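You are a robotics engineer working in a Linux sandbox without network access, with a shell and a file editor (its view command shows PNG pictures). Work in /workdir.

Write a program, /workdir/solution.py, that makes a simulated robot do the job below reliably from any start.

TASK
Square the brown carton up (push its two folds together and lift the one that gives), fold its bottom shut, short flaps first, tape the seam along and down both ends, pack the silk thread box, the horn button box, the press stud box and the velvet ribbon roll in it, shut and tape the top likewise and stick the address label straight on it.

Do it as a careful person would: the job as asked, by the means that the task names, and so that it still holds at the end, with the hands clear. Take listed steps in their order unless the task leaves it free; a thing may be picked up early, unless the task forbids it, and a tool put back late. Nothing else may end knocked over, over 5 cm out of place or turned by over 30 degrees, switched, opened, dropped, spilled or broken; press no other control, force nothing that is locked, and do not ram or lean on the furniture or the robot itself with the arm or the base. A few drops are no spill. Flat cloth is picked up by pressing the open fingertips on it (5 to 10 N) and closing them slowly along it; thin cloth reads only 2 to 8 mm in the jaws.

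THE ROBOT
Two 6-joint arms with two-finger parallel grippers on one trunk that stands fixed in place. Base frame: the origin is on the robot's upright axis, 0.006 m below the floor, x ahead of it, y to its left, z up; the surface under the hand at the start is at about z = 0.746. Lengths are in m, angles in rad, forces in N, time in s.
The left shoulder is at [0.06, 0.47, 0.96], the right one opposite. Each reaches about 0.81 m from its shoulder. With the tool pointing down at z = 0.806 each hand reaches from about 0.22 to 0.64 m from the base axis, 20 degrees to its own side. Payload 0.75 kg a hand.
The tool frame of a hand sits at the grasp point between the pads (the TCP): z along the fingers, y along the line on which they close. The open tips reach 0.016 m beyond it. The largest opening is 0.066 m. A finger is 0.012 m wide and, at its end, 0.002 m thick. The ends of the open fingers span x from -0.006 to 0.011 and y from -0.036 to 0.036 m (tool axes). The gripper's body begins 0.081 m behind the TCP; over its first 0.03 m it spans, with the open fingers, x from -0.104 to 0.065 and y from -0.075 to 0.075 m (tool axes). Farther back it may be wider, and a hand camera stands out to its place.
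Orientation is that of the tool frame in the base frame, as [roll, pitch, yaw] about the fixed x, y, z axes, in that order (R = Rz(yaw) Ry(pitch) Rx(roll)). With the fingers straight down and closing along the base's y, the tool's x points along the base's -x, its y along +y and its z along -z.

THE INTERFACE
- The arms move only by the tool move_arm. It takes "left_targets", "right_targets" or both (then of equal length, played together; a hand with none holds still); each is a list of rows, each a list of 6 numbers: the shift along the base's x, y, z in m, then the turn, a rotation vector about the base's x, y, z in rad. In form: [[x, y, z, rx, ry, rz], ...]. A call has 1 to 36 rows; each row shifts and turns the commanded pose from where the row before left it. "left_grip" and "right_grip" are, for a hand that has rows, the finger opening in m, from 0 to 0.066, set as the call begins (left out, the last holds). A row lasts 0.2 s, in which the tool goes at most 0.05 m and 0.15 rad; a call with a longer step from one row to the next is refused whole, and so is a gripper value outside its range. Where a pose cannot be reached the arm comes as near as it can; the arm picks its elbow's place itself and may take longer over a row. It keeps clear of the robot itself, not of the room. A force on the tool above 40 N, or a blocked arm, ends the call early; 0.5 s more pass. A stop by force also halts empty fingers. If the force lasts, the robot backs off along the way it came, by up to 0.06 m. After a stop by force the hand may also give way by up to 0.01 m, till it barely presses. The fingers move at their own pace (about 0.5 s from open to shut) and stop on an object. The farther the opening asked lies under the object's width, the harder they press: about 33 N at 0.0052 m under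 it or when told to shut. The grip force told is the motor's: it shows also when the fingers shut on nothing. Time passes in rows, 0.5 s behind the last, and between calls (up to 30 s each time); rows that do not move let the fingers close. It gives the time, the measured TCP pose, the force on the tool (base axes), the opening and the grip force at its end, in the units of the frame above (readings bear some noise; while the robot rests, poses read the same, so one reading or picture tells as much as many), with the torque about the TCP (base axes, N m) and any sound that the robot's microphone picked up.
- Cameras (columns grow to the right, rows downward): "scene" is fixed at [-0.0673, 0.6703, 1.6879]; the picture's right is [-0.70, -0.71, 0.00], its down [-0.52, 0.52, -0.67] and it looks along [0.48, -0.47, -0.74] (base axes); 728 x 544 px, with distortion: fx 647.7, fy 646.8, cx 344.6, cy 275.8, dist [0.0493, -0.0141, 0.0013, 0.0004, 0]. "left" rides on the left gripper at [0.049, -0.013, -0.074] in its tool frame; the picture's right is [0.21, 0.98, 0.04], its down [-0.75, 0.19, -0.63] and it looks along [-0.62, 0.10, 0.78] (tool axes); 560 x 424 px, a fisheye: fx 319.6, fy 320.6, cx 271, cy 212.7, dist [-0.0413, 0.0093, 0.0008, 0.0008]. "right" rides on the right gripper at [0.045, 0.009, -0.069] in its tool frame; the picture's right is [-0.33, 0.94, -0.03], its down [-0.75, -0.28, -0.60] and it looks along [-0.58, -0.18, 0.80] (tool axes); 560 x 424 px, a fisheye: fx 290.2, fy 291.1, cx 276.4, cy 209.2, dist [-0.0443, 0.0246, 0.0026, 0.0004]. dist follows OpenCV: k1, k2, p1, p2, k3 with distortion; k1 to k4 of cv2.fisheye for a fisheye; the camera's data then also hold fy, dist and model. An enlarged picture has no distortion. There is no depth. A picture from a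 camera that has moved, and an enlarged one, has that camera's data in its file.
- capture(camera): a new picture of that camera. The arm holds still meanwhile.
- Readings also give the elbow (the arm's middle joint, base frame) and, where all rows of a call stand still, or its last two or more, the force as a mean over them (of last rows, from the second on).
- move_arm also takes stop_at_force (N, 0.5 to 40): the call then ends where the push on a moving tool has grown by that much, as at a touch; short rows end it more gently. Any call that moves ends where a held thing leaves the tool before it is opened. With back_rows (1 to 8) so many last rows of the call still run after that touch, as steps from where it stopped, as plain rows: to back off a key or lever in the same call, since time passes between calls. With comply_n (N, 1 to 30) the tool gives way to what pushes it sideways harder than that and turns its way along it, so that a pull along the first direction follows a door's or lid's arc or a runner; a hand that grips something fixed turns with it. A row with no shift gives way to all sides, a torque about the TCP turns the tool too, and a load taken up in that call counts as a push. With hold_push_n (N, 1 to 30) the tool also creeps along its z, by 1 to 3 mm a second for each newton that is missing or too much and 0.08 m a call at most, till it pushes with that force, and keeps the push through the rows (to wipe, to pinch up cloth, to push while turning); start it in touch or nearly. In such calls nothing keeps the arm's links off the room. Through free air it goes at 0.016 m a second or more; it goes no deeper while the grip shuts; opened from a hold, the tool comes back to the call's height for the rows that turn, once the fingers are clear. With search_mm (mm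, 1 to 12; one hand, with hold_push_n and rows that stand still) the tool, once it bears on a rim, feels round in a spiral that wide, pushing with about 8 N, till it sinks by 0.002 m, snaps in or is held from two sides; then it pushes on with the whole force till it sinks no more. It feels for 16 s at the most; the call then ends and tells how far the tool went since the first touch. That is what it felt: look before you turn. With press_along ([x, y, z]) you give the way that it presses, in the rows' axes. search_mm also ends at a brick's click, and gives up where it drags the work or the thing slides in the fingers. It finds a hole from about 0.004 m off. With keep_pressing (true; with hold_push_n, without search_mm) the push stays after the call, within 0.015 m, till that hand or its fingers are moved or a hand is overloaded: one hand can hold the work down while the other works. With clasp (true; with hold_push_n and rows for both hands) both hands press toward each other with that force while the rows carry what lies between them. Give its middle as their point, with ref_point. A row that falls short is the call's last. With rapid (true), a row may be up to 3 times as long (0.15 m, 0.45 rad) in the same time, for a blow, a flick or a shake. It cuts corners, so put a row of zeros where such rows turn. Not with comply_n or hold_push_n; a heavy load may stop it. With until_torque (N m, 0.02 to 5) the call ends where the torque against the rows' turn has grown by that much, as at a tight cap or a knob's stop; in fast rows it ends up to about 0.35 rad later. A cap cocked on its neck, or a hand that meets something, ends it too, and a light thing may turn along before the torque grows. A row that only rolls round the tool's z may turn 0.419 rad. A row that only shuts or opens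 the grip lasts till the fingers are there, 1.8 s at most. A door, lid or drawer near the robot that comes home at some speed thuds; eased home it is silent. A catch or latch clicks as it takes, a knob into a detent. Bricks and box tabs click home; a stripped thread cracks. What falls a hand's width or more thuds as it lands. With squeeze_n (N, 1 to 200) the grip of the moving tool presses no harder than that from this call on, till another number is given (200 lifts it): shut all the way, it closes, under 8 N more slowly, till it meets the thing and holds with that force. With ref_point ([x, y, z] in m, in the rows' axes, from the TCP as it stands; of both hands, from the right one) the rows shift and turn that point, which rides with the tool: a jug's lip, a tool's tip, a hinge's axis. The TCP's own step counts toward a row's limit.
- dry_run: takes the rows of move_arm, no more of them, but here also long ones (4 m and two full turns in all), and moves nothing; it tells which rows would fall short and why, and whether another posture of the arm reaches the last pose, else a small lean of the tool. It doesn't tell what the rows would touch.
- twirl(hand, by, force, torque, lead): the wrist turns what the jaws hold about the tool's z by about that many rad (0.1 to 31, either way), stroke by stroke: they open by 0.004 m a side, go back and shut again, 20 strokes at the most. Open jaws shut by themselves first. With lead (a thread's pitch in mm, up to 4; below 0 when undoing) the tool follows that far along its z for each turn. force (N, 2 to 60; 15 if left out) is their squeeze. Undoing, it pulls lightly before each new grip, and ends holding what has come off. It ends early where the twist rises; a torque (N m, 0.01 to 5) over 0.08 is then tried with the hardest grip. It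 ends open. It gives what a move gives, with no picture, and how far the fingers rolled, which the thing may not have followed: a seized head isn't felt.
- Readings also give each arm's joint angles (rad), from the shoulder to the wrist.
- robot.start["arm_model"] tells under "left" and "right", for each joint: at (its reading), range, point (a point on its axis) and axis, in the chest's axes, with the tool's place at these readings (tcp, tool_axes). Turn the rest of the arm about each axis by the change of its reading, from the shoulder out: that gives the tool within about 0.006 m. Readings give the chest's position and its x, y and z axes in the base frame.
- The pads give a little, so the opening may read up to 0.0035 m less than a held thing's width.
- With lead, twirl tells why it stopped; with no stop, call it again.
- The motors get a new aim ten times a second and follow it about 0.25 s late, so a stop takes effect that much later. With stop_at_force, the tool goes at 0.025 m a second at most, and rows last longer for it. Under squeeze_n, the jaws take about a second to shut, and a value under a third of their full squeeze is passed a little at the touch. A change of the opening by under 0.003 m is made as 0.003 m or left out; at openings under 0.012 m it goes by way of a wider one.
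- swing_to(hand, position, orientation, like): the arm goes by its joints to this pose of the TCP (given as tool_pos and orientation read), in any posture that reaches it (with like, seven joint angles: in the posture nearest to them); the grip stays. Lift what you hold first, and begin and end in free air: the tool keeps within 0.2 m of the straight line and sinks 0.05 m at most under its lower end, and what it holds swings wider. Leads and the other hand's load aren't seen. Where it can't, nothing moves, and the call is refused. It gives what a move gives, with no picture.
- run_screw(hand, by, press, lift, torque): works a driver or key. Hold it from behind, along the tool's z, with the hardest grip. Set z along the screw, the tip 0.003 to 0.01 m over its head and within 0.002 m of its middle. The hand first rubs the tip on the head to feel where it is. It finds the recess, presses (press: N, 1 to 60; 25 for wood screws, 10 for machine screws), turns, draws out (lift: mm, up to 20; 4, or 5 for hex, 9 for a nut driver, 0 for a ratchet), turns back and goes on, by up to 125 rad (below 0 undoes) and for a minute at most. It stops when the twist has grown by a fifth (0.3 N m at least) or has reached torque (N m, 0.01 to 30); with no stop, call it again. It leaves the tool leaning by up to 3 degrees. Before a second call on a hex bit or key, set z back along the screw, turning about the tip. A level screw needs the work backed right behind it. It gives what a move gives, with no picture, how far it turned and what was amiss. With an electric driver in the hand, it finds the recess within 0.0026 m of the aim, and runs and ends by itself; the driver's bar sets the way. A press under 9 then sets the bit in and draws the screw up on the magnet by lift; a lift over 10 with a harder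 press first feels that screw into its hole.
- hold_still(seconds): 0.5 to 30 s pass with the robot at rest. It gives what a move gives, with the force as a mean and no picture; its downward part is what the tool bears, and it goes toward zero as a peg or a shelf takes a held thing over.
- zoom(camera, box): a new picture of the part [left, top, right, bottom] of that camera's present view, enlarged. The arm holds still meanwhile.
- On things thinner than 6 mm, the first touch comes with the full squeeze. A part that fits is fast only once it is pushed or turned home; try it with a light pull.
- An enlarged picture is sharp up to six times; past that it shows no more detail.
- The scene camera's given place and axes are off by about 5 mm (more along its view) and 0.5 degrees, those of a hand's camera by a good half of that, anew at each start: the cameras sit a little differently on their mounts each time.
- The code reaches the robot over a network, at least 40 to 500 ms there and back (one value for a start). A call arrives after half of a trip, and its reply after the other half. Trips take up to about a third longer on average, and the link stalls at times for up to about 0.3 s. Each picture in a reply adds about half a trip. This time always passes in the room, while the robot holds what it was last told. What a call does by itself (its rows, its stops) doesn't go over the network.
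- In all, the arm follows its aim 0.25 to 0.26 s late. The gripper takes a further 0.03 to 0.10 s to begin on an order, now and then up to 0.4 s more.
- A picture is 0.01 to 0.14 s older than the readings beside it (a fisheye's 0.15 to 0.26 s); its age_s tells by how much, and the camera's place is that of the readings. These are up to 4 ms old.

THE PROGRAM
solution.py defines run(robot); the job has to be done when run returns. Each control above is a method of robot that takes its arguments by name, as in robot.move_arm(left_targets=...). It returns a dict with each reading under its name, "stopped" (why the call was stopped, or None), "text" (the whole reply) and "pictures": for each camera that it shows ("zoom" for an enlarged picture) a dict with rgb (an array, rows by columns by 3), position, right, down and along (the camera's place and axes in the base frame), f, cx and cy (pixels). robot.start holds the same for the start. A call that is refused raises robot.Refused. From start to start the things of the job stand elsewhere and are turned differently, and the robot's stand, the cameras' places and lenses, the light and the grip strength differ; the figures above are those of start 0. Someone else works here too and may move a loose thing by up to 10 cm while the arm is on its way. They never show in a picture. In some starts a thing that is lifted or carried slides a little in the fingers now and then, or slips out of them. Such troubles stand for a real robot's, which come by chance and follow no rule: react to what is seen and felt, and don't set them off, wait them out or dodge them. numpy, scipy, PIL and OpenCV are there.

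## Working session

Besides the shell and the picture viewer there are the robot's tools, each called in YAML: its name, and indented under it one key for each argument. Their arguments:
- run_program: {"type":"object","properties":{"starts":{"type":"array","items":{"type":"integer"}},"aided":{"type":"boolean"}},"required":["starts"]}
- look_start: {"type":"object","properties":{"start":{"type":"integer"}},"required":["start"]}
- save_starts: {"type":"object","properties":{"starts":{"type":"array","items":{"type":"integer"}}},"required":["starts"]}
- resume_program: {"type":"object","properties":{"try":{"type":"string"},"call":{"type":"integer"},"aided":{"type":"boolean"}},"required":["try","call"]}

Start 0 reads:
time: 0.0
left_tool_pos: [0.369, 0.6582, 0.9584]
left_orientation: [-3.122, -0.03, 3.142]
left_contact_force: [0.4, -0.8, 0.1]
left_wrist_torque: [0.04, -0.03, 0.02]
left_grip_width: 0.066
left_grasp_force: 0.1
left_joint angles: [-0.548, 0.084, 0.0, 1.812, 0.0, 1.281, -0.548]
left_elbow: [0.1321, 0.514, 1.254]
right_tool_pos: [0.3912, -0.3205, 1.0684]
right_orientation: [-3.138, -0.01, 3.142]
right_contact_force: [0.0, 0.8, 0.9]
right_wrist_torque: [0.03, 0.03, 0.04]
right_grip_width: 0.066
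right_grasp_force: 0.1
right_joint angles: [0.422, 0.021, 0.0, 1.518, 0.002, 1.614, 0.422]
right_elbow: [0.1198, -0.4429, 1.259]
chest position: [0.0001, -0.0, 0.9599]
chest axes: [[1.0, 0.0, 0.0], [0.0, 1.0, 0.0], [0.0, 0.0, 1.0]]
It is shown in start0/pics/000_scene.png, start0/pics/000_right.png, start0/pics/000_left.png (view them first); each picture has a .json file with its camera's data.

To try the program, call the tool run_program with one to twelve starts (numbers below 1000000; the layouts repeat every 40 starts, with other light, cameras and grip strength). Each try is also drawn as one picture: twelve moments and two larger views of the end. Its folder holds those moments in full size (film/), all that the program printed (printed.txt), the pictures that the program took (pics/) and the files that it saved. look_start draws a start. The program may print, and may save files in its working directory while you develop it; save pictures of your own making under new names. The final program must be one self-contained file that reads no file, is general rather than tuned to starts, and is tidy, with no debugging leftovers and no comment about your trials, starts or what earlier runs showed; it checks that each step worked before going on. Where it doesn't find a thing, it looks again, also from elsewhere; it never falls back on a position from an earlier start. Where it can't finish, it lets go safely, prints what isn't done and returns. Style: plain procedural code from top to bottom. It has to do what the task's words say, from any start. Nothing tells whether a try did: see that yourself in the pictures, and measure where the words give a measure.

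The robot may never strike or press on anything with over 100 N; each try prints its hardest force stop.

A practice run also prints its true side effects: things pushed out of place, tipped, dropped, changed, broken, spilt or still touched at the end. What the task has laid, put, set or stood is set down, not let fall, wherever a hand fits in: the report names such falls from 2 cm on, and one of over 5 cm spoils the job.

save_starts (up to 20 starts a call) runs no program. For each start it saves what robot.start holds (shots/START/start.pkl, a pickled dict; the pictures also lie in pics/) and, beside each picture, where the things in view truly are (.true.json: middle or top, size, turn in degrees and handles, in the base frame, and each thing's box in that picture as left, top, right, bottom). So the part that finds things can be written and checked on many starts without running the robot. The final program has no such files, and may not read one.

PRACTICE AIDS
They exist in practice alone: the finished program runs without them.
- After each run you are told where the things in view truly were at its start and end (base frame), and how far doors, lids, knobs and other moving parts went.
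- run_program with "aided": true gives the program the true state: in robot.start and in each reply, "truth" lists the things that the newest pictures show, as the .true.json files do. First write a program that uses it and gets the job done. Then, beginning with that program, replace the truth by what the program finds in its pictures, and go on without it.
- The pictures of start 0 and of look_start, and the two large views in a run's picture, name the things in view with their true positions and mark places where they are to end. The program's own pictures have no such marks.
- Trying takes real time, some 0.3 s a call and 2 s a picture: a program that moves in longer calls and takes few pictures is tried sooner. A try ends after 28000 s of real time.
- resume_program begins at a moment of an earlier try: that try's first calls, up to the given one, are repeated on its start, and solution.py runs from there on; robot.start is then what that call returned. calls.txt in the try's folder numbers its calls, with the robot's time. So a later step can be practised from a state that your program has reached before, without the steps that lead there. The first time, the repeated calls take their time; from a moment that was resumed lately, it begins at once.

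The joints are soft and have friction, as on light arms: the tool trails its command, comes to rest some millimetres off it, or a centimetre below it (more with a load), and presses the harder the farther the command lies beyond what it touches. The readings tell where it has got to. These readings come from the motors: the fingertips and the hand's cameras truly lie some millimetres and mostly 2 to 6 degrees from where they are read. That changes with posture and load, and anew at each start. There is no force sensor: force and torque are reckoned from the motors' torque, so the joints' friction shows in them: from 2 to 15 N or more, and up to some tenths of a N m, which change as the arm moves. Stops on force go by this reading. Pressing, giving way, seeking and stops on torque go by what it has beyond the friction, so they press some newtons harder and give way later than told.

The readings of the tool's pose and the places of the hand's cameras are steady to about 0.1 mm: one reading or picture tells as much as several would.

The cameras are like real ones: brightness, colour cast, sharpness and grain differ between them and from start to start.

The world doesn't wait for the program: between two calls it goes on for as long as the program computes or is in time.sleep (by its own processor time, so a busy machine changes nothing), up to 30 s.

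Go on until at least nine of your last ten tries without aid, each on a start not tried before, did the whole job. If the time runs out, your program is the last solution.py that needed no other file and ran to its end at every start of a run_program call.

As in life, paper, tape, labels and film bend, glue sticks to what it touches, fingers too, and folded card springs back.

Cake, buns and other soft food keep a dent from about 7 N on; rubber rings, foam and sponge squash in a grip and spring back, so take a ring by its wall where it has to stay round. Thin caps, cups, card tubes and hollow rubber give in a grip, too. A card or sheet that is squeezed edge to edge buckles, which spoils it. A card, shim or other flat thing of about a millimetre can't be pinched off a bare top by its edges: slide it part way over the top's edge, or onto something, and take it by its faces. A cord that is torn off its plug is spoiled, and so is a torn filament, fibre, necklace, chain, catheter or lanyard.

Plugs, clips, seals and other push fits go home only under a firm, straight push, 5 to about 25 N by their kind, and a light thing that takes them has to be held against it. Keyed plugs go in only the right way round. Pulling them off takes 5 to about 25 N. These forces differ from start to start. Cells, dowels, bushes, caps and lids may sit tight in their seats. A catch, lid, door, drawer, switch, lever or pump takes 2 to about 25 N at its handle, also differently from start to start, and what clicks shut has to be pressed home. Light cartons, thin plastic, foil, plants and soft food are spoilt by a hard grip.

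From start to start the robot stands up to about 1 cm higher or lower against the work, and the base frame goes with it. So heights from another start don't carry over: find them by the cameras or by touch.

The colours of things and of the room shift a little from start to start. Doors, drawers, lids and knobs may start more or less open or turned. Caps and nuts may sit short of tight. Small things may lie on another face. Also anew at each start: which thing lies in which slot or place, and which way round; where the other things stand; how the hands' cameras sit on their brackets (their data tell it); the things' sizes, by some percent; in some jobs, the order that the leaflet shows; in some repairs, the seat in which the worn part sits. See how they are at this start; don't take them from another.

```bash
cd /workdir; ls -laR . | head -50; cat start0/pics/*.json; nproc; free -g; python3 -c "import cv2, scipy, numpy; print(cv2.__version__, scipy.__version__, numpy.__version__)"; pip list 2>/dev/null
```

```text
.:
total 16
drwxr-xr-x  4 agent agent 4096 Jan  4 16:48 .
drwxr-xr-x 22 root  root  4096 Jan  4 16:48 ..
drwxr-xr-x  2 agent agent 4096 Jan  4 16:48 pics
drwxr-xr-x  3 agent agent 4096 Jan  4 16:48 start0

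./pics:
total 8
drwxr-xr-x 2 agent agent 4096 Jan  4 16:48 .
drwxr-xr-x 4 agent agent 4096 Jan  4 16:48 ..

./start0:
total 12
drwxr-xr-x 3 agent agent 4096 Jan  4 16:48 .
drwxr-xr-x 4 agent agent 4096 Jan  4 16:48 ..
drwxr-xr-x 2 agent agent 4096 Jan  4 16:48 pics

./start0/pics:
total 1300
drwxr-xr-x 2 agent agent   4096 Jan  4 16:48 .
drwxr-xr-x 3 agent agent   4096 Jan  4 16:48 ..
-rw-r--r-- 1 agent agent    274 Jan  1  1970 000_left.json
-rw-r--r-- 1 agent agent 322323 Jan  1  1970 000_left.png
-rw-r--r-- 1 agent agent    275 Jan  1  1970 000_right.json
-rw-r--r-- 1 agent agent 362603 Jan  1  1970 000_right.png
-rw-r--r-- 1 agent agent    276 Jan  1  1970 000_scene.json
-rw-r--r-- 1 agent agent 619493 Jan  1  1970 000_scene.png
{"position": [0.3222, 0.6459, 1.0326], "right": [-0.2135, 0.9754, -0.0538], "down": [0.7717, 0.2022, 0.603], "along": [0.5992, 0.0873, -0.7958], "f": 319.6, "cx": 271.0, "cy": 212.7, "fy": 320.6, "dist": [-0.0413, 0.0093, 0.0008, 0.0008], "model": "fisheye", "age_s": 0.169}{"position": [0.3497, -0.3111, 1.1373], "right": [0.3338, 0.9423, 0.0268], "down": [0.7516, -0.2831, 0.5958], "along": [0.569, -0.1787, -0.8027], "f": 290.2, "cx": 276.4, "cy": 209.2, "fy": 291.1, "dist": [-0.0443, 0.0246, 0.0026, 0.0004], "model": "fisheye", "age_s": 0.244}{"position": [-0.0673, 0.6703, 1.6879], "right": [-0.7033, -0.7109, 0.0], "down": [-0.5246, 0.519, -0.6748], "along": [0.4797, -0.4746, -0.738], "f": 647.7, "cx": 344.6, "cy": 275.8, "fy": 646.8, "dist": [0.0493, -0.0141, 0.0013, 0.0004, 0], "model": "radial", "age_s": 0.088}2
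               total        used        free      shared  buff/cache   available
Mem:               3           0           3           0           0           3
Swap:              0           0           0
4.12.0 1.16.1 2.3.5
```

View /workdir/start0/pics/000_scene.png

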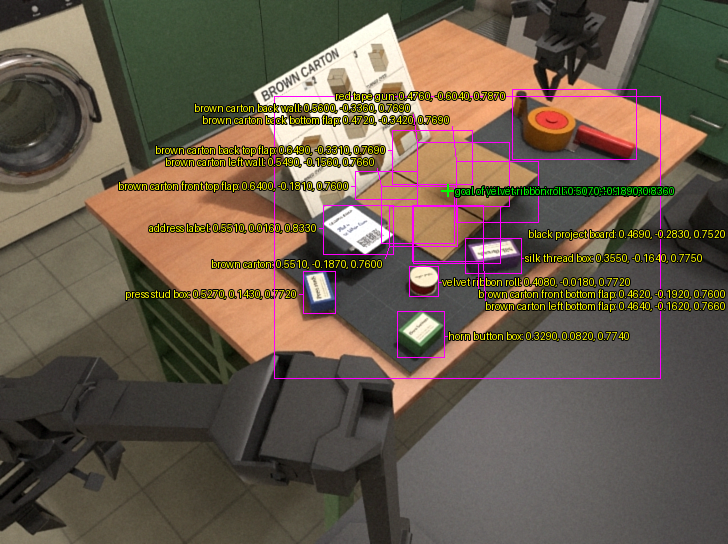

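View /workdir/start0/pics/000_right.png

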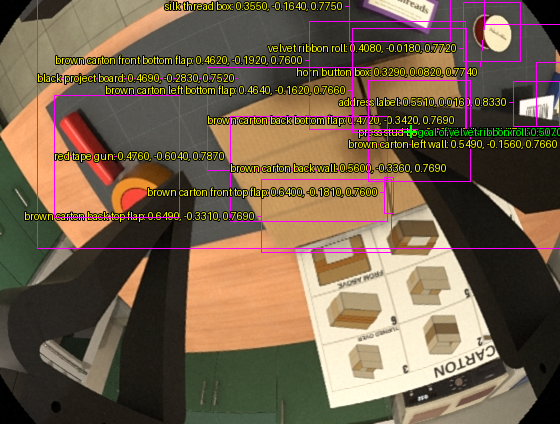

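View /workdir/start0/pics/000_left.png

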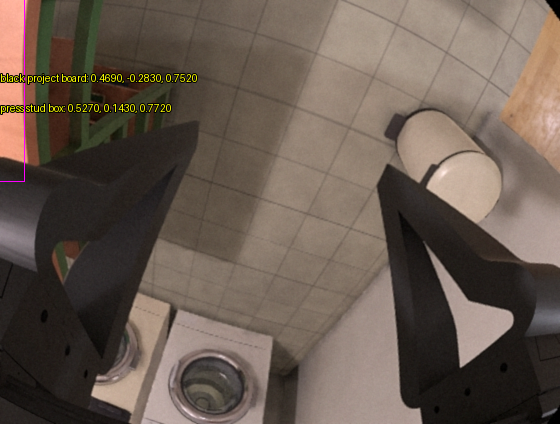

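save_starts:
  starts: [0,1,2,3,4,5,6,7,8,9,10,11,12,13,14,15,16,17,18,19]

```text
shots/0: start.pkl, pics/000_scene.true.json, pics/000_right.true.json, pics/000_left.true.json
shots/1: start.pkl, pics/000_scene.true.json, pics/000_right.true.json, pics/000_left.true.json
shots/2: start.pkl, pics/000_scene.true.json, pics/000_right.true.json, pics/000_left.true.json
shots/3: start.pkl, pics/000_scene.true.json, pics/000_right.true.json, pics/000_left.true.json
shots/4: start.pkl, pics/000_scene.true.json, pics/000_right.true.json, pics/000_left.true.json
shots/5: start.pkl, pics/000_scene.true.json, pics/000_right.true.json, pics/000_left.true.json
shots/6: start.pkl, pics/000_scene.true.json, pics/000_right.true.json, pics/000_left.true.json
shots/7: start.pkl, pics/000_scene.true.json, pics/000_right.true.json, pics/000_left.true.json
shots/8: start.pkl, pics/000_scene.true.json, pics/000_right.true.json, pics/000_left.true.json
shots/9: start.pkl, pics/000_scene.true.json, pics/000_right.true.json, pics/000_left.true.json
shots/10: start.pkl, pics/000_scene.true.json, pics/000_right.true.json, pics/000_left.true.json
shots/11: start.pkl, pics/000_scene.true.json, pics/000_right.true.json, pics/000_left.true.json
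shots/12: start.pkl, pics/000_scene.true.json, pics/000_right.true.json, pics/000_left.true.json
shots/13: start.pkl, pics/000_scene.true.json, pics/000_right.true.json, pics/000_left.true.json
shots/14: start.pkl, pics/000_scene.true.json, pics/000_right.true.json, pics/000_left.true.json
shots/15: start.pkl, pics/000_scene.true.json, pics/000_right.true.json, pics/000_left.true.json
shots/16: start.pkl, pics/000_scene.true.json, pics/000_right.true.json, pics/000_left.true.json
shots/17: start.pkl, pics/000_scene.true.json, pics/000_right.true.json, pics/000_left.true.json
shots/18: start.pkl, pics/000_scene.true.json, pics/000_right.true.json, pics/000_left.true.json
shots/19: start.pkl, pics/000_scene.true.json, pics/000_right.true.json, pics/000_left.true.json
```

```bash
cd /workdir; ls -R shots/0; python3 -c "
import pickle, json
d=pickle.load(open('shots/0/start.pkl','rb'))
for k,v in d.items():
    if k!='pictures': print(k, ':', v)
for k,v in d['pictures'].items(): print(k, {a:(b if a!='rgb' else b.shape) for a,b in v.items()})
t=json.load(open('shots/0/pics/000_scene.true.json'))
print(type(t))
for x in (t if isinstance(t,list) else t.items()): print(x)
"
```

```text
shots/0:
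pics
start.pkl

shots/0/pics:
000_left.json
000_left.png
000_left.true.json
000_right.json
000_right.png
000_right.true.json
000_scene.json
000_scene.png
000_scene.true.json
stopped : None
text : time: 0.0
left_tool_pos: [0.369, 0.6582, 0.9584]
left_orientation: [-3.122, -0.03, 3.142]
left_contact_force: [0.4, -0.8, 0.1]
left_wrist_torque: [0.04, -0.03, 0.02]
left_grip_width: 0.066
left_grasp_force: 0.1
left_joint angles: [-0.548, 0.084, 0.0, 1.812, 0.0, 1.281, -0.548]
left_elbow: [0.1321, 0.514, 1.254]
right_tool_pos: [0.3912, -0.3205, 1.0684]
right_orientation: [-3.138, -0.01, 3.142]
right_contact_force: [0.0, 0.8, 0.9]
right_wrist_torque: [0.03, 0.03, 0.04]
right_grip_width: 0.066
right_grasp_force: 0.1
right_joint angles: [0.422, 0.021, 0.0, 1.518, 0.002, 1.614, 0.422]
right_elbow: [0.1198, -0.4429, 1.259]
chest position: [0.0001, -0.0, 0.9599]
chest axes: [[1.0, 0.0, 0.0], [0.0, 1.0, 0.0], [0.0, 0.0, 1.0]]
time : 0.0
left_tool_pos : [0.369, 0.6582, 0.9584]
left_orientation : [-3.122, -0.03, 3.142]
left_contact_force : [0.4, -0.8, 0.1]
left_wrist_torque : [0.04, -0.03, 0.02]
left_grip_width : 0.066
left_grasp_force : 0.1
left_joint angles : [-0.548, 0.084, 0.0, 1.812, 0.0, 1.281, -0.548]
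left_elbow : [0.1321, 0.514, 1.254]
right_tool_pos : [0.3912, -0.3205, 1.0684]
right_orientation : [-3.138, -0.01, 3.142]
right_contact_force : [0.0, 0.8, 0.9]
right_wrist_torque : [0.03, 0.03, 0.04]
right_grip_width : 0.066
right_grasp_force : 0.1
right_joint angles : [0.422, 0.021, 0.0, 1.518, 0.002, 1.614, 0.422]
right_elbow : [0.1198, -0.4429, 1.259]
chest position : [0.0001, -0.0, 0.9599]
chest axes : [[1.0, 0.0, 0.0], [0.0, 1.0, 0.0], [0.0, 0.0, 1.0]]
arm_model : {'left': {'at': [-0.54751, 0.0843, 0.0, 1.81165, -0.00017, 1.2816, -0.54803], 'range': [[-3.05433, 3.05433], [-1.81514, 1.22173], [0.0, 0.0], [0.03491, 3.10669], [-3.05433, 3.05433], [-1.8326, 2.19911], [-3.05433, 3.05433]], 'point': [[0.06, 0.47, -0.048], [0.06, 0.47, 0.0], [0.06, 0.47, 0.0], [0.1322, 0.5141, 0.2939], [0.2941, 0.6127, 0.23], [0.375, 0.662, 0.198], [0.3717, 0.6601, 0.0934]], 'axis': [[0.0, 0.0, -1.0], [-0.5206, 0.8538, 0.0], [0.0, 0.0, 0.0], [-0.5206, 0.8538, 0.0], [-0.809, -0.4933, 0.3196], [-0.5206, 0.8538, 0.0001], [0.0308, 0.0186, 0.9994]], 'slides': [False, False, False, False, False, False, False], 'tcp': [0.3689, 0.6583, -0.0016], 'tool_axes': [[-0.9996, 0.0001, 0.03], [-0.0005, 0.9998, -0.0186], [-0.03, -0.0186, -0.9994]]}, 'right': {'at': [0.42289, 0.02077, 0.0, 1.51826, 0.00192, 1.61495, 0.42185], 'range': [[-3.05433, 3.05433], [-1.81514, 1.22173], [0.0, 0.0], [0.03491, 3.10669], [-3.05433, 3.05433], [-1.8326, 2.19911], [-3.05433, 3.05433]], 'point': [[0.06, -0.47, -0.0481], [0.06, -0.47, 0.0], [0.06, -0.47, 0.0], [0.12, -0.443, 0.2987], [0.3023, -0.361, 0.305], [0.3934, -0.3199, 0.3082], [0.3921, -0.3203, 0.2035]], 'axis': [[0.0, 0.0, 1.0], [-0.4104, 0.9119, 0.0], [0.0, 0.0, 0.0], [-0.4104, 0.9119, 0.0], [0.9114, 0.4102, 0.0317], [-0.4105, 0.9119, 0.0019], [-0.0121, -0.0034, -0.9999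]], 'slides': [False, False, False, False, False, False, False], 'tcp': [0.3911, -0.3206, 0.1085], 'tool_axes': [[-0.9999, -0.0004, 0.0113], [-0.0004, 1.0, -0.0034], [-0.0113, -0.0034, -0.9999]]}}
scene {'position': array([-0.0673,  0.6703,  1.6879]), 'right': array([-0.7033, -0.7109,  0.    ]), 'down': array([-0.5246,  0.519 , -0.6748]), 'along': array([ 0.4797, -0.4746, -0.738 ]), 'f': 647.7, 'cx': 344.6, 'cy': 275.8, 'fy': 646.8, 'dist': array([ 0.0493, -0.0141,  0.0013,  0.0004,  0.    ]), 'model': 'radial', 'age_s': 0.088, 'rgb': (544, 728, 3)}
right {'position': array([ 0.3497, -0.3111,  1.1373]), 'right': array([0.3338, 0.9423, 0.0268]), 'down': array([ 0.7516, -0.2831,  0.5958]), 'along': array([ 0.569 , -0.1787, -0.8027]), 'f': 290.2, 'cx': 276.4, 'cy': 209.2, 'fy': 291.1, 'dist': array([-0.0443,  0.0246,  0.0026,  0.0004]), 'model': 'fisheye', 'age_s': 0.244, 'rgb': (424, 560, 3)}
left {'position': array([0.3222, 0.6459, 1.0326]), 'right': array([-0.2135,  0.9754, -0.0538]), 'down': array([0.7717, 0.2022, 0.603 ]), 'along': array([ 0.5992,  0.0873, -0.7958]), 'f': 319.6, 'cx': 271.0, 'cy': 212.7, 'fy': 320.6, 'dist': array([-0.0413,  0.0093,  0.0008,  0.0008]), 'model': 'fisheye', 'age_s': 0.169, 'rgb': (424, 560, 3)}
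<class 'dict'>
('time_s', 0.0)
('things', [{'name': 'brown carton', 'centre': [0.551, -0.187, 0.76], 'size': [0.21, 0.101, 0.004], 'yaw': -87.0, 'tilt': 0, 'foot_top_z': [0.758, 0.761], 'box': [389, 206, 457, 246]}, {'name': 'silk thread box', 'centre': [0.355, -0.164, 0.775], 'size': [0.09, 0.048, 0.034], 'yaw': 58.0, 'tilt': 0, 'foot_top_z': [0.758, 0.792], 'box': [465, 238, 521, 273]}, {'name': 'brown carton inside', 'top': [0.507, -0.189, 0.836], 'size': [0.198, 0.138], 'yaw': -87.0}, {'name': 'horn button box', 'centre': [0.329, 0.082, 0.774], 'size': [0.063, 0.051, 0.032], 'yaw': -88.0, 'tilt': 0, 'foot_top_z': [0.758, 0.79], 'box': [397, 311, 444, 357]}, {'name': 'press stud box', 'centre': [0.527, 0.143, 0.772], 'size': [0.074, 0.044, 0.028], 'yaw': -30.0, 'tilt': 0, 'foot_top_z': [0.758, 0.786], 'box': [303, 271, 335, 313]}, {'name': 'velvet ribbon roll', 'centre': [0.408, -0.018, 0.772], 'size': [0.052, 0.052, 0.028], 'yaw': 62.0, 'tilt': 0, 'foot_top_z': [0.758, 0.786], 'box': [409, 266, 438, 296]}, {'name': 'address label', 'centre': [0.551, 0.016, 0.833], 'size': [0.076, 0.114, 0.0], 'yaw': -90.0, 'tilt': 0, 'foot_top_z': [0.832, 0.834], 'box': [323, 205, 393, 254]}, {'name': 'brown carton back bottom flap', 'centre': [0.472, -0.342, 0.769], 'handles': [[0.444, -0.377, 0.769]], 'moves': 'turns', 'axis': [0.06, -1.0, 0.0], 'pivot': [0.51, -0.339, 0.769], 'now': 0.0, 'shut_open': [90.0, 0.0], 'box': [456, 161, 538, 222]}, {'name': 'black project board', 'centre': [0.469, -0.283, 0.752], 'size': [0.86, 0.36, 0.012], 'yaw': -90.0, 'tilt': 0, 'foot_top_z': [0.746, 0.758], 'box': [274, 96, 660, 378]}, {'name': 'brown carton front bottom flap', 'centre': [0.462, -0.192, 0.76], 'handles': [[0.431, -0.16, 0.76]], 'moves': 'turns', 'axis': [-0.06, 1.0, 0.0], 'pivot':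 [0.501, -0.19, 0.76], 'now': 0.0, 'shut_open': [90.0, 0.0], 'box': [413, 206, 500, 263]}, {'name': 'brown carton back wall', 'centre': [0.56, -0.336, 0.769], 'moves': 'turns', 'axis': [-1.0, -0.06, 0.0], 'pivot': [0.567, -0.441, 0.767], 'now': 178.0, 'shut_open': [90.0, 0.0], 'box': [417, 142, 509, 206]}, {'name': 'brown carton left bottom flap', 'centre': [0.464, -0.162, 0.766], 'handles': [[0.436, -0.187, 0.767]], 'moves': 'turns', 'axis': [0.06, -1.0, 0.03], 'pivot': [0.503, -0.159, 0.766], 'now': 0.0, 'shut_open': [90.0, 0.0], 'box': [412, 205, 483, 261]}, {'name': 'brown carton left wall', 'centre': [0.549, -0.156, 0.766], 'moves': 'turns', 'axis': [-1.0, -0.06, 0.0], 'pivot': [0.554, -0.231, 0.767], 'now': 2.0, 'shut_open': [90.0, 0.0], 'box': [381, 186, 454, 243]}, {'name': 'brown carton back top flap', 'centre': [0.649, -0.331, 0.769], 'handles': [[0.679, -0.329, 0.769]], 'moves': 'turns', 'axis': [-0.06, 1.0, 0.0], 'pivot': [0.611, -0.333, 0.769], 'now': 0.0, 'shut_open': [90.0, 0.0], 'box': [392, 130, 472, 184]}, {'name': 'red tape gun', 'centre': [0.476, -0.604, 0.787], 'size': [0.307, 0.125, 0.058], 'yaw': 10.0, 'tilt': 0, 'foot_top_z': [0.758, 0.816], 'handles': [[0.387, -0.637, 0.787]], 'box': [512, 89, 636, 159]}, {'name': 'brown carton front top flap', 'centre': [0.64, -0.181, 0.76], 'handles': [[0.669, -0.179, 0.76]], 'moves': 'turns', 'axis': [0.06, -1.0, 0.0], 'pivot': [0.602, -0.183, 0.76], 'now': 0.0, 'shut_open': [90.0, 0.0], 'box': [355, 171, 417, 199]}])
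```

```bash
cd /workdir; cat > show_truth.py <<'E'
import json,sys
for s in range(20):
    seen={}
    for c in ['scene','right','left']:
        t=json.load(open(f'shots/{s}/pics/000_{c}.true.json'))
        for x in t['things']: seen[x['name']]=x
    print('---',s)
    for n in sorted(seen):
        x=seen[n]
        if 'flap' in n and s>1: continue
        print('  ',n, {k:v for k,v in x.items() if k not in('name','box','moves','tilt','shut_open')})
E
python3 show_truth.py | head -120
python3 -c "
from PIL import Image
ims=[Image.open(f'shots/{s}/pics/000_scene.png') for s in range(12)]
W,H=728,544
m=Image.new('RGB',(W*3,H*2))
for i in range(6): m.paste(ims[i],((i%3)*W,(i//3)*H))
m.save('pics/m.png')
"
```

```text
--- 0
   address label {'centre': [0.551, 0.016, 0.833], 'size': [0.076, 0.114, 0.0], 'yaw': -90.0, 'foot_top_z': [0.832, 0.834]}
   black project board {'centre': [0.469, -0.283, 0.752], 'size': [0.86, 0.36, 0.012], 'yaw': -90.0, 'foot_top_z': [0.746, 0.758]}
   brown carton {'centre': [0.551, -0.187, 0.76], 'size': [0.21, 0.101, 0.004], 'yaw': -87.0, 'foot_top_z': [0.758, 0.761]}
   brown carton back bottom flap {'centre': [0.472, -0.342, 0.769], 'handles': [[0.444, -0.377, 0.769]], 'axis': [0.06, -1.0, 0.0], 'pivot': [0.51, -0.339, 0.769], 'now': 0.0}
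   brown carton back top flap {'centre': [0.649, -0.331, 0.769], 'handles': [[0.679, -0.329, 0.769]], 'axis': [-0.06, 1.0, 0.0], 'pivot': [0.611, -0.333, 0.769], 'now': 0.0}
   brown carton back wall {'centre': [0.56, -0.336, 0.769], 'axis': [-1.0, -0.06, 0.0], 'pivot': [0.567, -0.441, 0.767], 'now': 178.0}
   brown carton front bottom flap {'centre': [0.462, -0.192, 0.76], 'handles': [[0.431, -0.16, 0.76]], 'axis': [-0.06, 1.0, 0.0], 'pivot': [0.501, -0.19, 0.76], 'now': 0.0}
   brown carton front top flap {'centre': [0.64, -0.181, 0.76], 'handles': [[0.669, -0.179, 0.76]], 'axis': [0.06, -1.0, 0.0], 'pivot': [0.602, -0.183, 0.76], 'now': 0.0}
   brown carton inside {'top': [0.507, -0.189, 0.836], 'size': [0.198, 0.138], 'yaw': -87.0}
   brown carton left bottom flap {'centre': [0.464, -0.162, 0.766], 'handles': [[0.436, -0.187, 0.767]], 'axis': [0.06, -1.0, 0.03], 'pivot': [0.503, -0.159, 0.766], 'now': 0.0}
   brown carton left wall {'centre': [0.549, -0.156, 0.766], 'axis': [-1.0, -0.06, 0.0], 'pivot': [0.554, -0.231, 0.767], 'now': 2.0}
   horn button box {'centre': [0.329, 0.082, 0.774], 'size': [0.063, 0.051, 0.032], 'yaw': -88.0, 'foot_top_z': [0.758, 0.79]}
   press stud box {'centre': [0.527, 0.143, 0.772], 'size': [0.074, 0.044, 0.028], 'yaw': -30.0, 'foot_top_z': [0.758, 0.786]}
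   red tape gun {'centre': [0.476, -0.604, 0.787], 'size': [0.307, 0.125, 0.058], 'yaw': 10.0, 'foot_top_z': [0.758, 0.816], 'handles': [[0.387, -0.637, 0.787]]}
   silk thread box {'centre': [0.355, -0.164, 0.775], 'size': [0.09, 0.048, 0.034], 'yaw': 58.0, 'foot_top_z': [0.758, 0.792]}
   velvet ribbon roll {'centre': [0.408, -0.018, 0.772], 'size': [0.052, 0.052, 0.028], 'yaw': 62.0, 'foot_top_z': [0.758, 0.786]}
--- 1
   address label {'centre': [0.556, 0.121, 0.82], 'size': [0.076, 0.114, 0.0], 'yaw': -101.0, 'foot_top_z': [0.819, 0.821]}
   black project board {'centre': [0.419, -0.157, 0.739], 'size': [0.86, 0.36, 0.012], 'yaw': -101.0, 'foot_top_z': [0.733, 0.745]}
   brown carton {'centre': [0.439, -0.085, 0.747], 'size': [0.21, 0.101, 0.004], 'yaw': -101.0, 'foot_top_z': [0.745, 0.748]}
   brown carton back bottom flap {'centre': [0.322, -0.214, 0.756], 'handles': [[0.286, -0.242, 0.756]], 'axis': [-0.2, -0.98, 0.0], 'pivot': [0.36, -0.222, 0.756], 'now': 0.0}
   brown carton back wall {'centre': [0.409, -0.232, 0.756], 'axis': [-0.98, 0.2, 0.0], 'pivot': [0.389, -0.335, 0.754], 'now': 178.0}
   brown carton front bottom flap {'centre': [0.352, -0.067, 0.747], 'handles': [[0.329, -0.028, 0.747]], 'axis': [0.2, 0.98, 0.0], 'pivot': [0.389, -0.075, 0.747], 'now': 0.0}
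   brown carton inside {'top': [0.395, -0.076, 0.823], 'size': [0.198, 0.138], 'yaw': -101.0}
   brown carton left bottom flap {'centre': [0.361, -0.039, 0.753], 'handles': [[0.327, -0.056, 0.754]], 'axis': [-0.2, -0.98, 0.03], 'pivot': [0.399, -0.046, 0.753], 'now': 0.0}
   brown carton left top flap {'centre': [0.528, -0.072, 0.753], 'handles': [[0.557, -0.078, 0.753]], 'axis': [0.2, 0.98, -0.03], 'pivot': [0.49, -0.064, 0.753], 'now': 0.0}
   brown carton left wall {'centre': [0.445, -0.055, 0.753], 'axis': [-0.98, 0.2, 0.0], 'pivot': [0.43, -0.129, 0.754], 'now': 2.0}
   brown carton right bottom flap {'centre': [0.32, -0.245, 0.749], 'handles': [[0.296, -0.215, 0.749]], 'axis': [0.2, 0.98, -0.03], 'pivot': [0.358, -0.252, 0.749], 'now': -0.0}
   brown carton right wall {'centre': [0.403, -0.262, 0.749], 'axis': [-0.98, 0.2, 0.0], 'pivot': [0.418, -0.188, 0.748], 'now': 2.0}
   horn button box {'centre': [0.359, 0.227, 0.759], 'size': [0.056, 0.045, 0.028], 'yaw': 81.0, 'foot_top_z': [0.745, 0.773]}
   press stud box {'centre': [0.465, 0.207, 0.757], 'size': [0.065, 0.039, 0.024], 'yaw': -19.0, 'foot_top_z': [0.745, 0.769]}
   silk thread box {'centre': [0.356, 0.124, 0.76], 'size': [0.079, 0.042, 0.03], 'yaw': -93.0, 'foot_top_z': [0.745, 0.775]}
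   velvet ribbon roll {'centre': [0.439, 0.065, 0.758], 'size': [0.056, 0.056, 0.027], 'yaw': -178.0, 'foot_top_z': [0.745, 0.772]}
--- 2
   address label {'centre': [0.498, 0.136, 0.832], 'size': [0.076, 0.114, 0.0], 'yaw': -90.0, 'foot_top_z': [0.831, 0.833]}
   black project board {'centre': [0.42, -0.164, 0.751], 'size': [0.86, 0.36, 0.012], 'yaw': -90.0, 'foot_top_z': [0.745, 0.757]}
   brown carton {'centre': [0.424, -0.089, 0.758], 'size': [0.21, 0.101, 0.004], 'yaw': -90.0, 'foot_top_z': [0.757, 0.76]}
   brown carton back wall {'centre': [0.425, -0.239, 0.768], 'axis': [-1.0, -0.01, 0.0], 'pivot': [0.426, -0.344, 0.766], 'now': 178.0}
   brown carton inside {'top': [0.38, -0.089, 0.835], 'size': [0.198, 0.138], 'yaw': -90.0}
   brown carton left wall {'centre': [0.424, -0.059, 0.765], 'axis': [-1.0, -0.01, 0.0], 'pivot': [0.425, -0.134, 0.766], 'now': 2.0}
   horn button box {'centre': [0.346, 0.249, 0.771], 'size': [0.059, 0.047, 0.029], 'yaw': 147.0, 'foot_top_z': [0.757, 0.786]}
   press stud box {'centre': [0.48, 0.257, 0.769], 'size': [0.069, 0.041, 0.026], 'yaw': -102.0, 'foot_top_z': [0.757, 0.782]}
   silk thread box {'centre': [0.288, 0.1, 0.772], 'size': [0.083, 0.044, 0.031], 'yaw': 90.0, 'foot_top_z': [0.757, 0.788]}
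   velvet ribbon roll {'centre': [0.377, 0.079, 0.77], 'size': [0.051, 0.051, 0.028], 'yaw': 155.0, 'foot_top_z': [0.757, 0.784]}
--- 3
   address label {'centre': [0.591, 0.069, 0.834], 'size': [0.076, 0.114, 0.0], 'yaw': -88.0, 'foot_top_z': [0.833, 0.834]}
   black project board {'centre': [0.522, -0.234, 0.752], 'size': [0.86, 0.36, 0.012], 'yaw': -88.0, 'foot_top_z': [0.746, 0.758]}
   brown carton {'centre': [0.525, -0.159, 0.76], 'size': [0.21, 0.101, 0.004], 'yaw': -88.0, 'foot_top_z': [0.758, 0.762]}
   brown carton back wall {'centre': [0.53, -0.309, 0.769], 'axis': [-1.0, -0.04, 0.0], 'pivot': [0.534, -0.413, 0.767], 'now': 178.0}
   brown carton inside {'top': [0.48, -0.16, 0.837], 'size': [0.198, 0.138], 'yaw': -88.0}
   brown carton left wall {'centre': [0.524, -0.129, 0.767], 'axis': [-1.0, -0.04, 0.0], 'pivot': [0.526, -0.204, 0.768], 'now': 2.0}
   horn button box {'centre': [0.391, 0.123, 0.773], 'size': [0.057, 0.046, 0.029], 'yaw': 69.0, 'foot_top_z': [0.758, 0.787]}
   press stud box {'centre': [0.481, 0.133, 0.771], 'size': [0.067, 0.04, 0.025], 'yaw': -160.0, 'foot_top_z': [0.758, 0.783]}
   silk thread box {'centre': [0.387, 0.015, 0.774], 'size': [0.081, 0.043, 0.031], 'yaw': -145.0, 'foot_top_z': [0.758, 0.789]}
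   velvet ribbon roll {'centre': [0.485, 0.036, 0.772], 'size': [0.05, 0.05, 0.027], 'yaw': -160.0, 'foot_top_z': [0.758, 0.786]}
--- 4
   address label {'centre': [0.589, 0.009, 0.832], 'size': [0.076, 0.114, 0.0], 'yaw': -95.0, 'foot_top_z': [0.832, 0.833]}
   black project board {'centre': [0.483, -0.283, 0.751], 'size': [0.86, 0.36, 0.012], 'yaw': -95.0, 'foot_top_z': [0.745, 0.757]}
   brown carton {'centre': [0.495, -0.209, 0.759], 'size': [0.21, 0.101, 0.004], 'yaw': -95.0, 'foot_top_z': [0.757, 0.761]}
   brown carton back wall {'centre': [0.482, -0.358, 0.768], 'axis': [-1.0, 0.09, 0.0], 'pivot': [0.473, -0.463, 0.766], 'now': 178.0}
   brown carton inside {'top': [0.45, -0.205, 0.836], 'size': [0.198, 0.138], 'yaw': -95.0}
   brown carton left wall {'centre': [0.497, -0.179, 0.765], 'axis': [-1.0, 0.09, 0.0], 'pivot': [0.491, -0.254, 0.766], 'now': 2.0}
   brown carton right wall {'centre': [0.479, -0.388, 0.762], 'axis': [-1.0, 0.09, 0.0], 'pivot': [0.486, -0.314, 0.761], 'now': 2.0}
   horn button box {'centre': [0.398, 0.114, 0.771], 'size': [0.056, 0.045, 0.028], 'yaw': -73.0, 'foot_top_z': [0.757, 0.785]}
   label feeder {'centre': [0.614, 0.007, 0.795], 'size': [0.12, 0.118, 0.075], 'yaw': -95.0, 'foot_top_z': [0.757, 0.832]}
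   press stud box {'centre': [0.547, 0.12, 0.769], 'size': [0.065, 0.039, 0.024], 'yaw': 72.0, 'foot_top_z': [0.757, 0.781]}
   silk thread box {'centre': [0.375, -0.003, 0.772], 'size': [0.079, 0.042, 0.03], 'yaw': -9.0, 'foot_top_z': [0.757, 0.787]}
   velvet ribbon roll {'centre': [0.492, -0.016, 0.771], 'size': [0.048, 0.048, 0.028], 'yaw': -97.0, 'foot_top_z': [0.757, 0.785]}
--- 5
   address label {'centre': [0.5, 0.217, 0.82], 'size': [0.076, 0.114, 0.0], 'yaw': -78.0, 'foot_top_z': [0.82, 0.821]}
   black project board {'centre': [0.483, -0.093, 0.739], 'size': [0.86, 0.36, 0.012], 'yaw': -78.0, 'foot_top_z': [0.733, 0.745]}
   brown carton {'centre': [0.472, -0.018, 0.747], 'size': [0.21, 0.101, 0.004], 'yaw': -78.0, 'foot_top_z': [0.745, 0.749]}
   brown carton back wall {'centre': [0.503, -0.165, 0.756], 'axis': [-0.98, -0.21, 0.0], 'pivot': [0.525, -0.268, 0.754], 'now': 178.0}
   brown carton inside {'top': [0.429, -0.028, 0.824], 'size': [0.198, 0.138], 'yaw': -78.0}
   brown carton left wall {'centre': [0.466, 0.011, 0.753], 'axis': [-0.98, -0.21, 0.0], 'pivot': [0.482, -0.062, 0.754], 'now': 2.0}
   horn button box {'centre': [0.282, 0.283, 0.76], 'size': [0.058, 0.047, 0.029], 'yaw': -42.0, 'foot_top_z': [0.745, 0.774]}
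   label feeder {'centre': [0.525, 0.223, 0.783], 'size': [0.12, 0.118, 0.075], 'yaw': -78.0, 'foot_top_z': [0.745, 0.82]}
   press stud box {'centre': [0.371, 0.286, 0.758], 'size': [0.068, 0.041, 0.025], 'yaw': -38.0, 'foot_top_z': [0.745, 0.77]}
   silk thread box {'centre': [0.278, 0.161, 0.761], 'size': [0.083, 0.044, 0.031], 'yaw': 115.0, 'foot_top_z': [0.745, 0.776]}
   velvet ribbon roll {'centre': [0.381, 0.182, 0.76], 'size': [0.052, 0.052, 0.03], 'yaw': -131.0, 'foot_top_z': [0.745, 0.775]}
--- 6
   address label {'centre': [0.612, 0.128, 0.836], 'size': [0.076, 0.114, 0.0], 'yaw': -102.0, 'foot_top_z': [0.835, 0.837]}
   black project board {'centre': [0.469, -0.148, 0.755], 'size': [0.86, 0.36, 0.012], 'yaw': -102.0, 'foot_top_z': [0.749, 0.761]}
   brown carton back wall {'centre': [0.458, -0.222, 0.772], 'axis': [-0.98, 0.22, 0.0], 'pivot': [0.435, -0.324, 0.77], 'now': 178.0}
   brown carton inside {'top': [0.447, -0.066, 0.839], 'size': [0.198, 0.138], 'yaw': -102.0}
   brown carton left wall {'centre': [0.497, -0.046, 0.769], 'axis': [-0.98, 0.22, 0.0], 'pivot': [0.481, -0.119, 0.77], 'now': 2.0}
   brown carton right wall {'centre': [0.451, -0.252, 0.765], 'axis': [-0.98, 0.22, 0.0], 'pivot': [0.468, -0.178, 0.764], 'now': 2.0}
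   horn button box {'centre': [0.43, 0.28, 0.777], 'size': [0.063, 0.05, 0.031], 'yaw': -110.0, 'foot_top_z': [0.761, 0.792]}
   press stud box {'centre': [0.502, 0.178, 0.774], 'size': [0.073, 0.044, 0.027], 'yaw': -136.0, 'foot_top_z': [0.761, 0.788]}
   silk thread box {'centre': [0.401, 0.124, 0.778], 'size': [0.089, 0.047, 0.033], 'yaw': -115.0, 'foot_top_z': [0.761, 0.794]}
   velvet ribbon roll {'centre': [0.483, 0.093, 0.776], 'size': [0.055, 0.055, 0.029], 'yaw': 31.0, 'foot_top_z': [0.761, 0.79]}
--- 7
   address label {'centre': [0.559, 0.113, 0.828], 'size': [0.076, 0.114, 0.0], 'yaw': -96.0, 'foot_top_z': [0.827, 0.829]}
   black project board {'centre': [0.45, -0.178, 0.747], 'size': [0.86, 0.36, 0.012], 'yaw': -96.0, 'foot_top_z': [0.741, 0.753]}
   brown carton {'centre': [0.463, -0.104, 0.755], 'size': [0.21, 0.101, 0.004], 'yaw': -96.0, 'foot_top_z': [0.753, 0.756]}
   brown carton back wall {'centre': [0.448, -0.253, 0.764], 'axis': [-1.0, 0.1, 0.0], 'pivot': [0.438, -0.357, 0.762], 'now': 178.0}
   brown carton inside {'top': [0.418, -0.099, 0.831], 'size': [0.198, 0.138], 'yaw': -96.0}
   brown carton left wall {'centre': [0.465, -0.074, 0.761], 'axis': [-1.0, 0.1, 0.0], 'pivot': [0.458, -0.148, 0.762], 'now': 2.0}
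   brown carton right wall {'centre': [0.445, -0.283, 0.757], 'axis': [-1.0, 0.1, 0.0], 'pivot': [0.452, -0.208, 0.756], 'now': 2.0}
   horn button box {'centre': [0.383, 0.252, 0.768], 'size': [0.06, 0.048, 0.03], 'yaw': 92.0, 'foot_top_z': [0.753, 0.783]}
   press stud box {'centre': [0.545, 0.231, 0.766], 'size': [0.07, 0.042, 0.026], 'yaw': -151.0, 'foot_top_z': [0.753, 0.779]}
   silk thread box {'centre': [0.341, 0.15, 0.769], 'size': [0.085, 0.045, 0.032], 'yaw': -164.0, 'foot_top_z': [0.753, 0.785]}
   velvet ribbon roll {'centre': [0.431, 0.134, 0.768], 'size': [0.055, 0.055, 0.03], 'yaw': 23.0, 'foot_top_z': [0.753, 0.783]}
--- 8
   address label {'centre': [0.527, 0.11, 0.834], 'size': [0.076, 0.114, 0.0], 'yaw': -83.0, 'foot_top_z': [0.834, 0.835]}
   black project board {'centre': [0.485, -0.198, 0.753], 'size': [0.86, 0.36, 0.012], 'yaw': -83.0, 'foot_top_z': [0.747, 0.759]}
   brown carton {'centre': [0.48, -0.12, 0.761], 'size': [0.21, 0.101, 0.004], 'yaw': -76.0, 'foot_top_z': [0.759, 0.763]}
   brown carton back wall {'centre': [0.516, -0.266, 0.77], 'axis': [-0.97, -0.24, 0.0], 'pivot': [0.541, -0.368, 0.768], 'now': 178.0}
   brown carton inside {'top': [0.437, -0.131, 0.838], 'size': [0.198, 0.138], 'yaw': -76.0}
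   brown carton left wall {'centre': [0.473, -0.091, 0.768], 'axis': [-0.97, -0.24, 0.0], 'pivot': [0.491, -0.164, 0.768], 'now': 2.0}
   brown carton right wall {'centre': [0.523, -0.295, 0.764], 'axis': [-0.97, -0.24, 0.0], 'pivot': [0.505, -0.222, 0.763], 'now': 2.0}
   horn button box {'centre': [0.332, 0.153, 0.774], 'size': [0.061, 0.049, 0.03], 'yaw': 88.0, 'foot_top_z': [0.759, 0.79]}
   label feeder {'centre': [0.553, 0.113, 0.797], 'size': [0.12, 0.118, 0.075], 'yaw': -83.0, 'foot_top_z': [0.759, 0.834]}
   press stud box {'centre': [0.424, 0.152, 0.772], 'size': [0.071, 0.043, 0.026], 'yaw': 61.0, 'foot_top_z': [0.759, 0.786]}
   silk thread box {'centre': [0.327, 0.023, 0.775], 'size': [0.086, 0.046, 0.032], 'yaw': 99.0, 'foot_top_z': [0.759, 0.792]}
   velvet ribbon roll {'centre': [0.431, 0.022, 0.772], 'size': [0.055, 0.055, 0.026], 'yaw': 29.0, 'foot_top_z': [0.759, 0.785]}
--- 9
   address label {'centre': [0.535, 0.143, 0.818], 'size': [0.076, 0.114, 0.0], 'yaw': -93.0, 'foot_top_z': [0.817, 0.819]}
   black project board {'centre': [0.441, -0.153, 0.737], 'size': [0.86, 0.36, 0.012], 'yaw': -93.0, 'foot_top_z': [0.731, 0.743]}Traceback (most recent call last):
  File "/workdir/show_truth.py", line 11, in <module>
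    print('  ',n, {k:v for k,v in x.items() if k not in('name','box','moves','tilt','shut_open')})
    ~~~~~^^^^^^^^^^^^^^^^^^^^^^^^^^^^^^^^^^^^^^^^^^^^^^^^^^^^^^^^^^^^^^^^^^^^^^^^^^^^^^^^^^^^^^^^^
BrokenPipeError: [Errno 32] Broken pipe
```

View /workdir/pics/m.png

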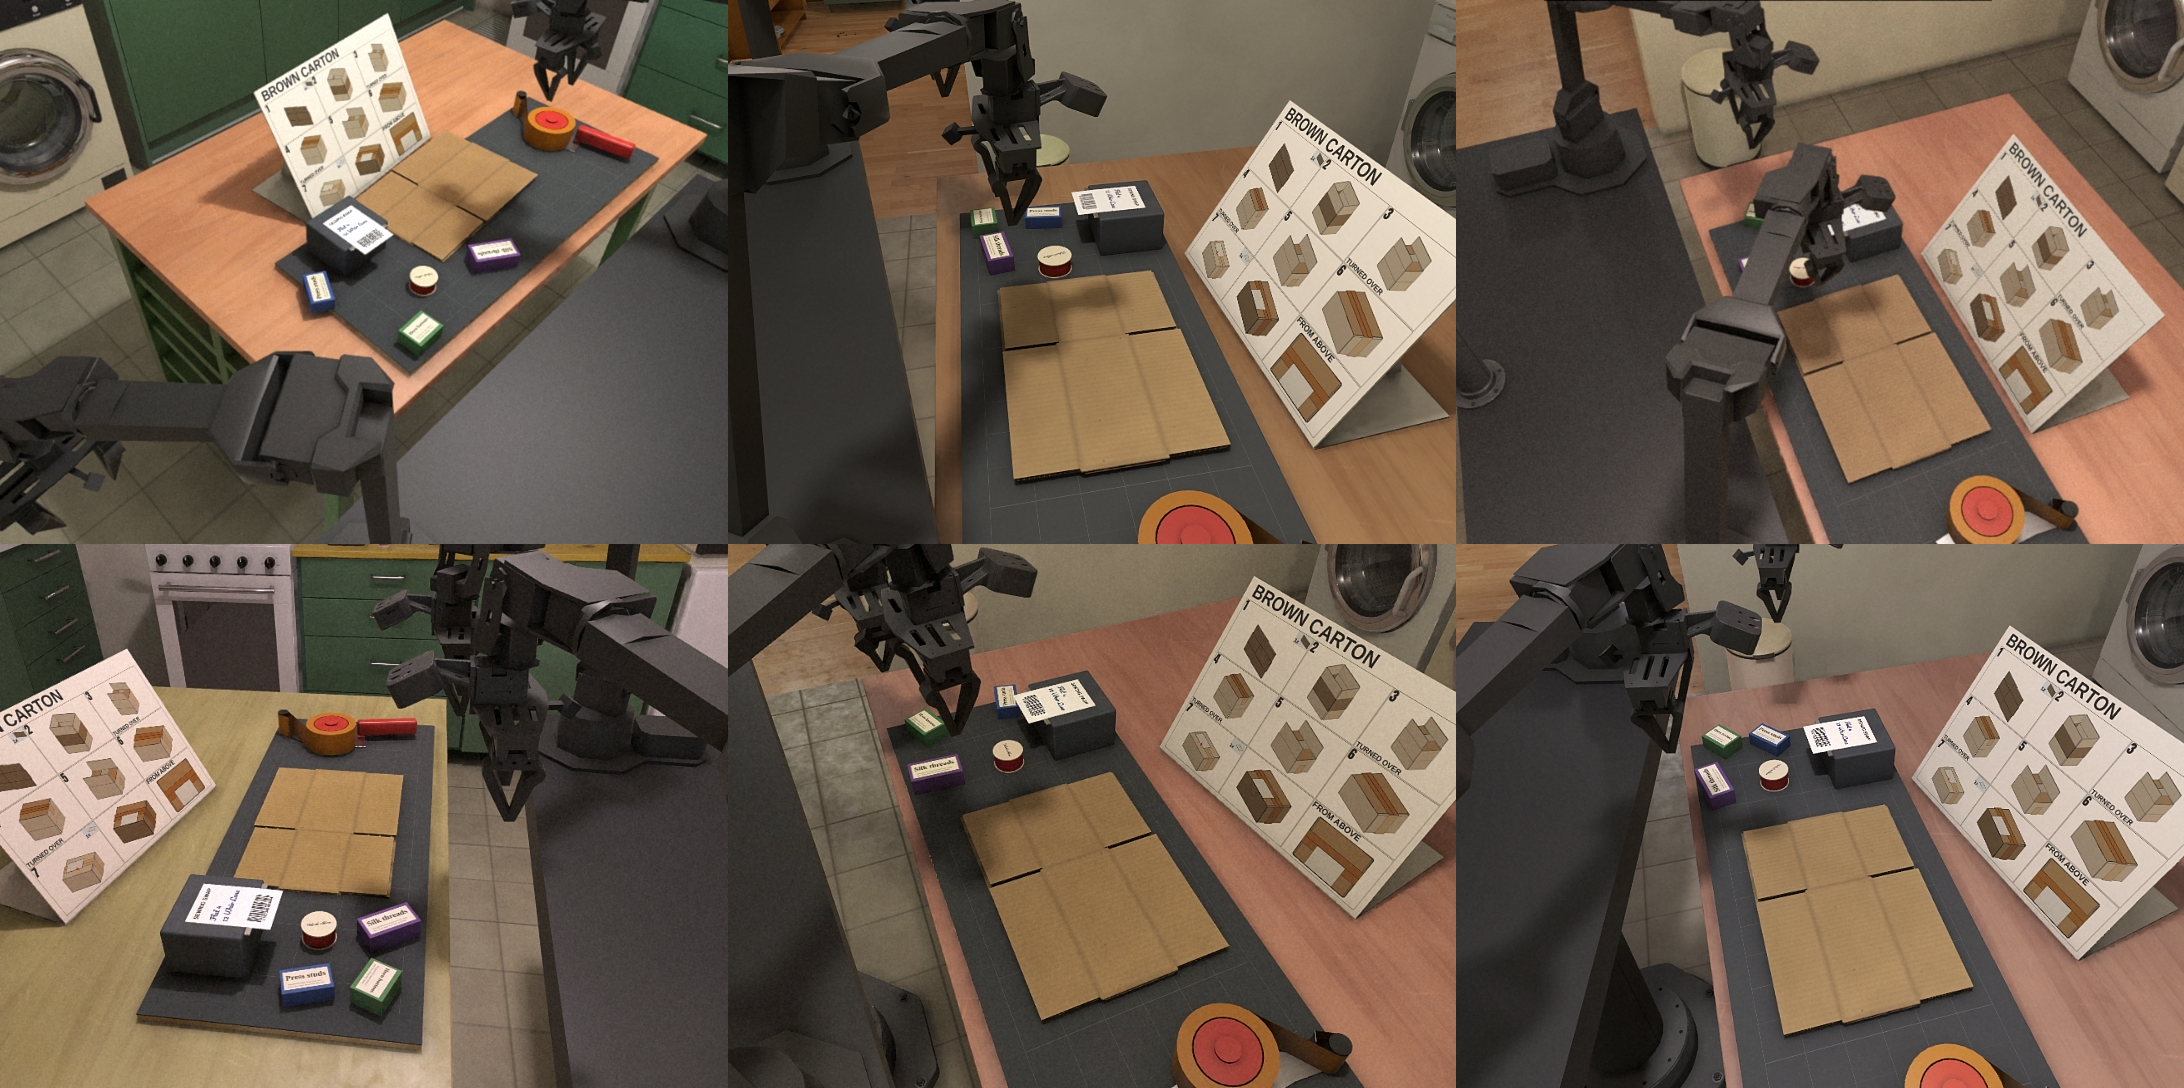

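```bash
cd /workdir; cat > solution.py <<'E'
import os, sys
def run(robot):
    print(os.getcwd(), sys.version)
    print([a for a in dir(robot) if not a.startswith('_')])
    for t in robot.start['truth']: print(t)
    for box in [[430,20,728,250],[430,170,728,380],[420,440,640,544],[270,110,400,220],[90,0,330,200],[220,210,520,490]]:
        r=robot.zoom(camera='scene',box=box)
        print(r['text'])
    print({k:v for k,v in r['pictures']['zoom'].items() if k!='rgb'}, r['pictures']['zoom']['rgb'].shape)
    r=robot.move_arm(right_targets=[[0,-0.04,0,0,0,0]]*6)
    print(r['text']); print(r.keys(), r['pictures'].keys())
    r=robot.capture(camera='right')
    print(r['text'])
    r=robot.dry_run(right_targets=[[0,0.9,0,0,0,0],[0,0,0,0,2,0]])
    print(r)
E
```

```text
(no output)
```

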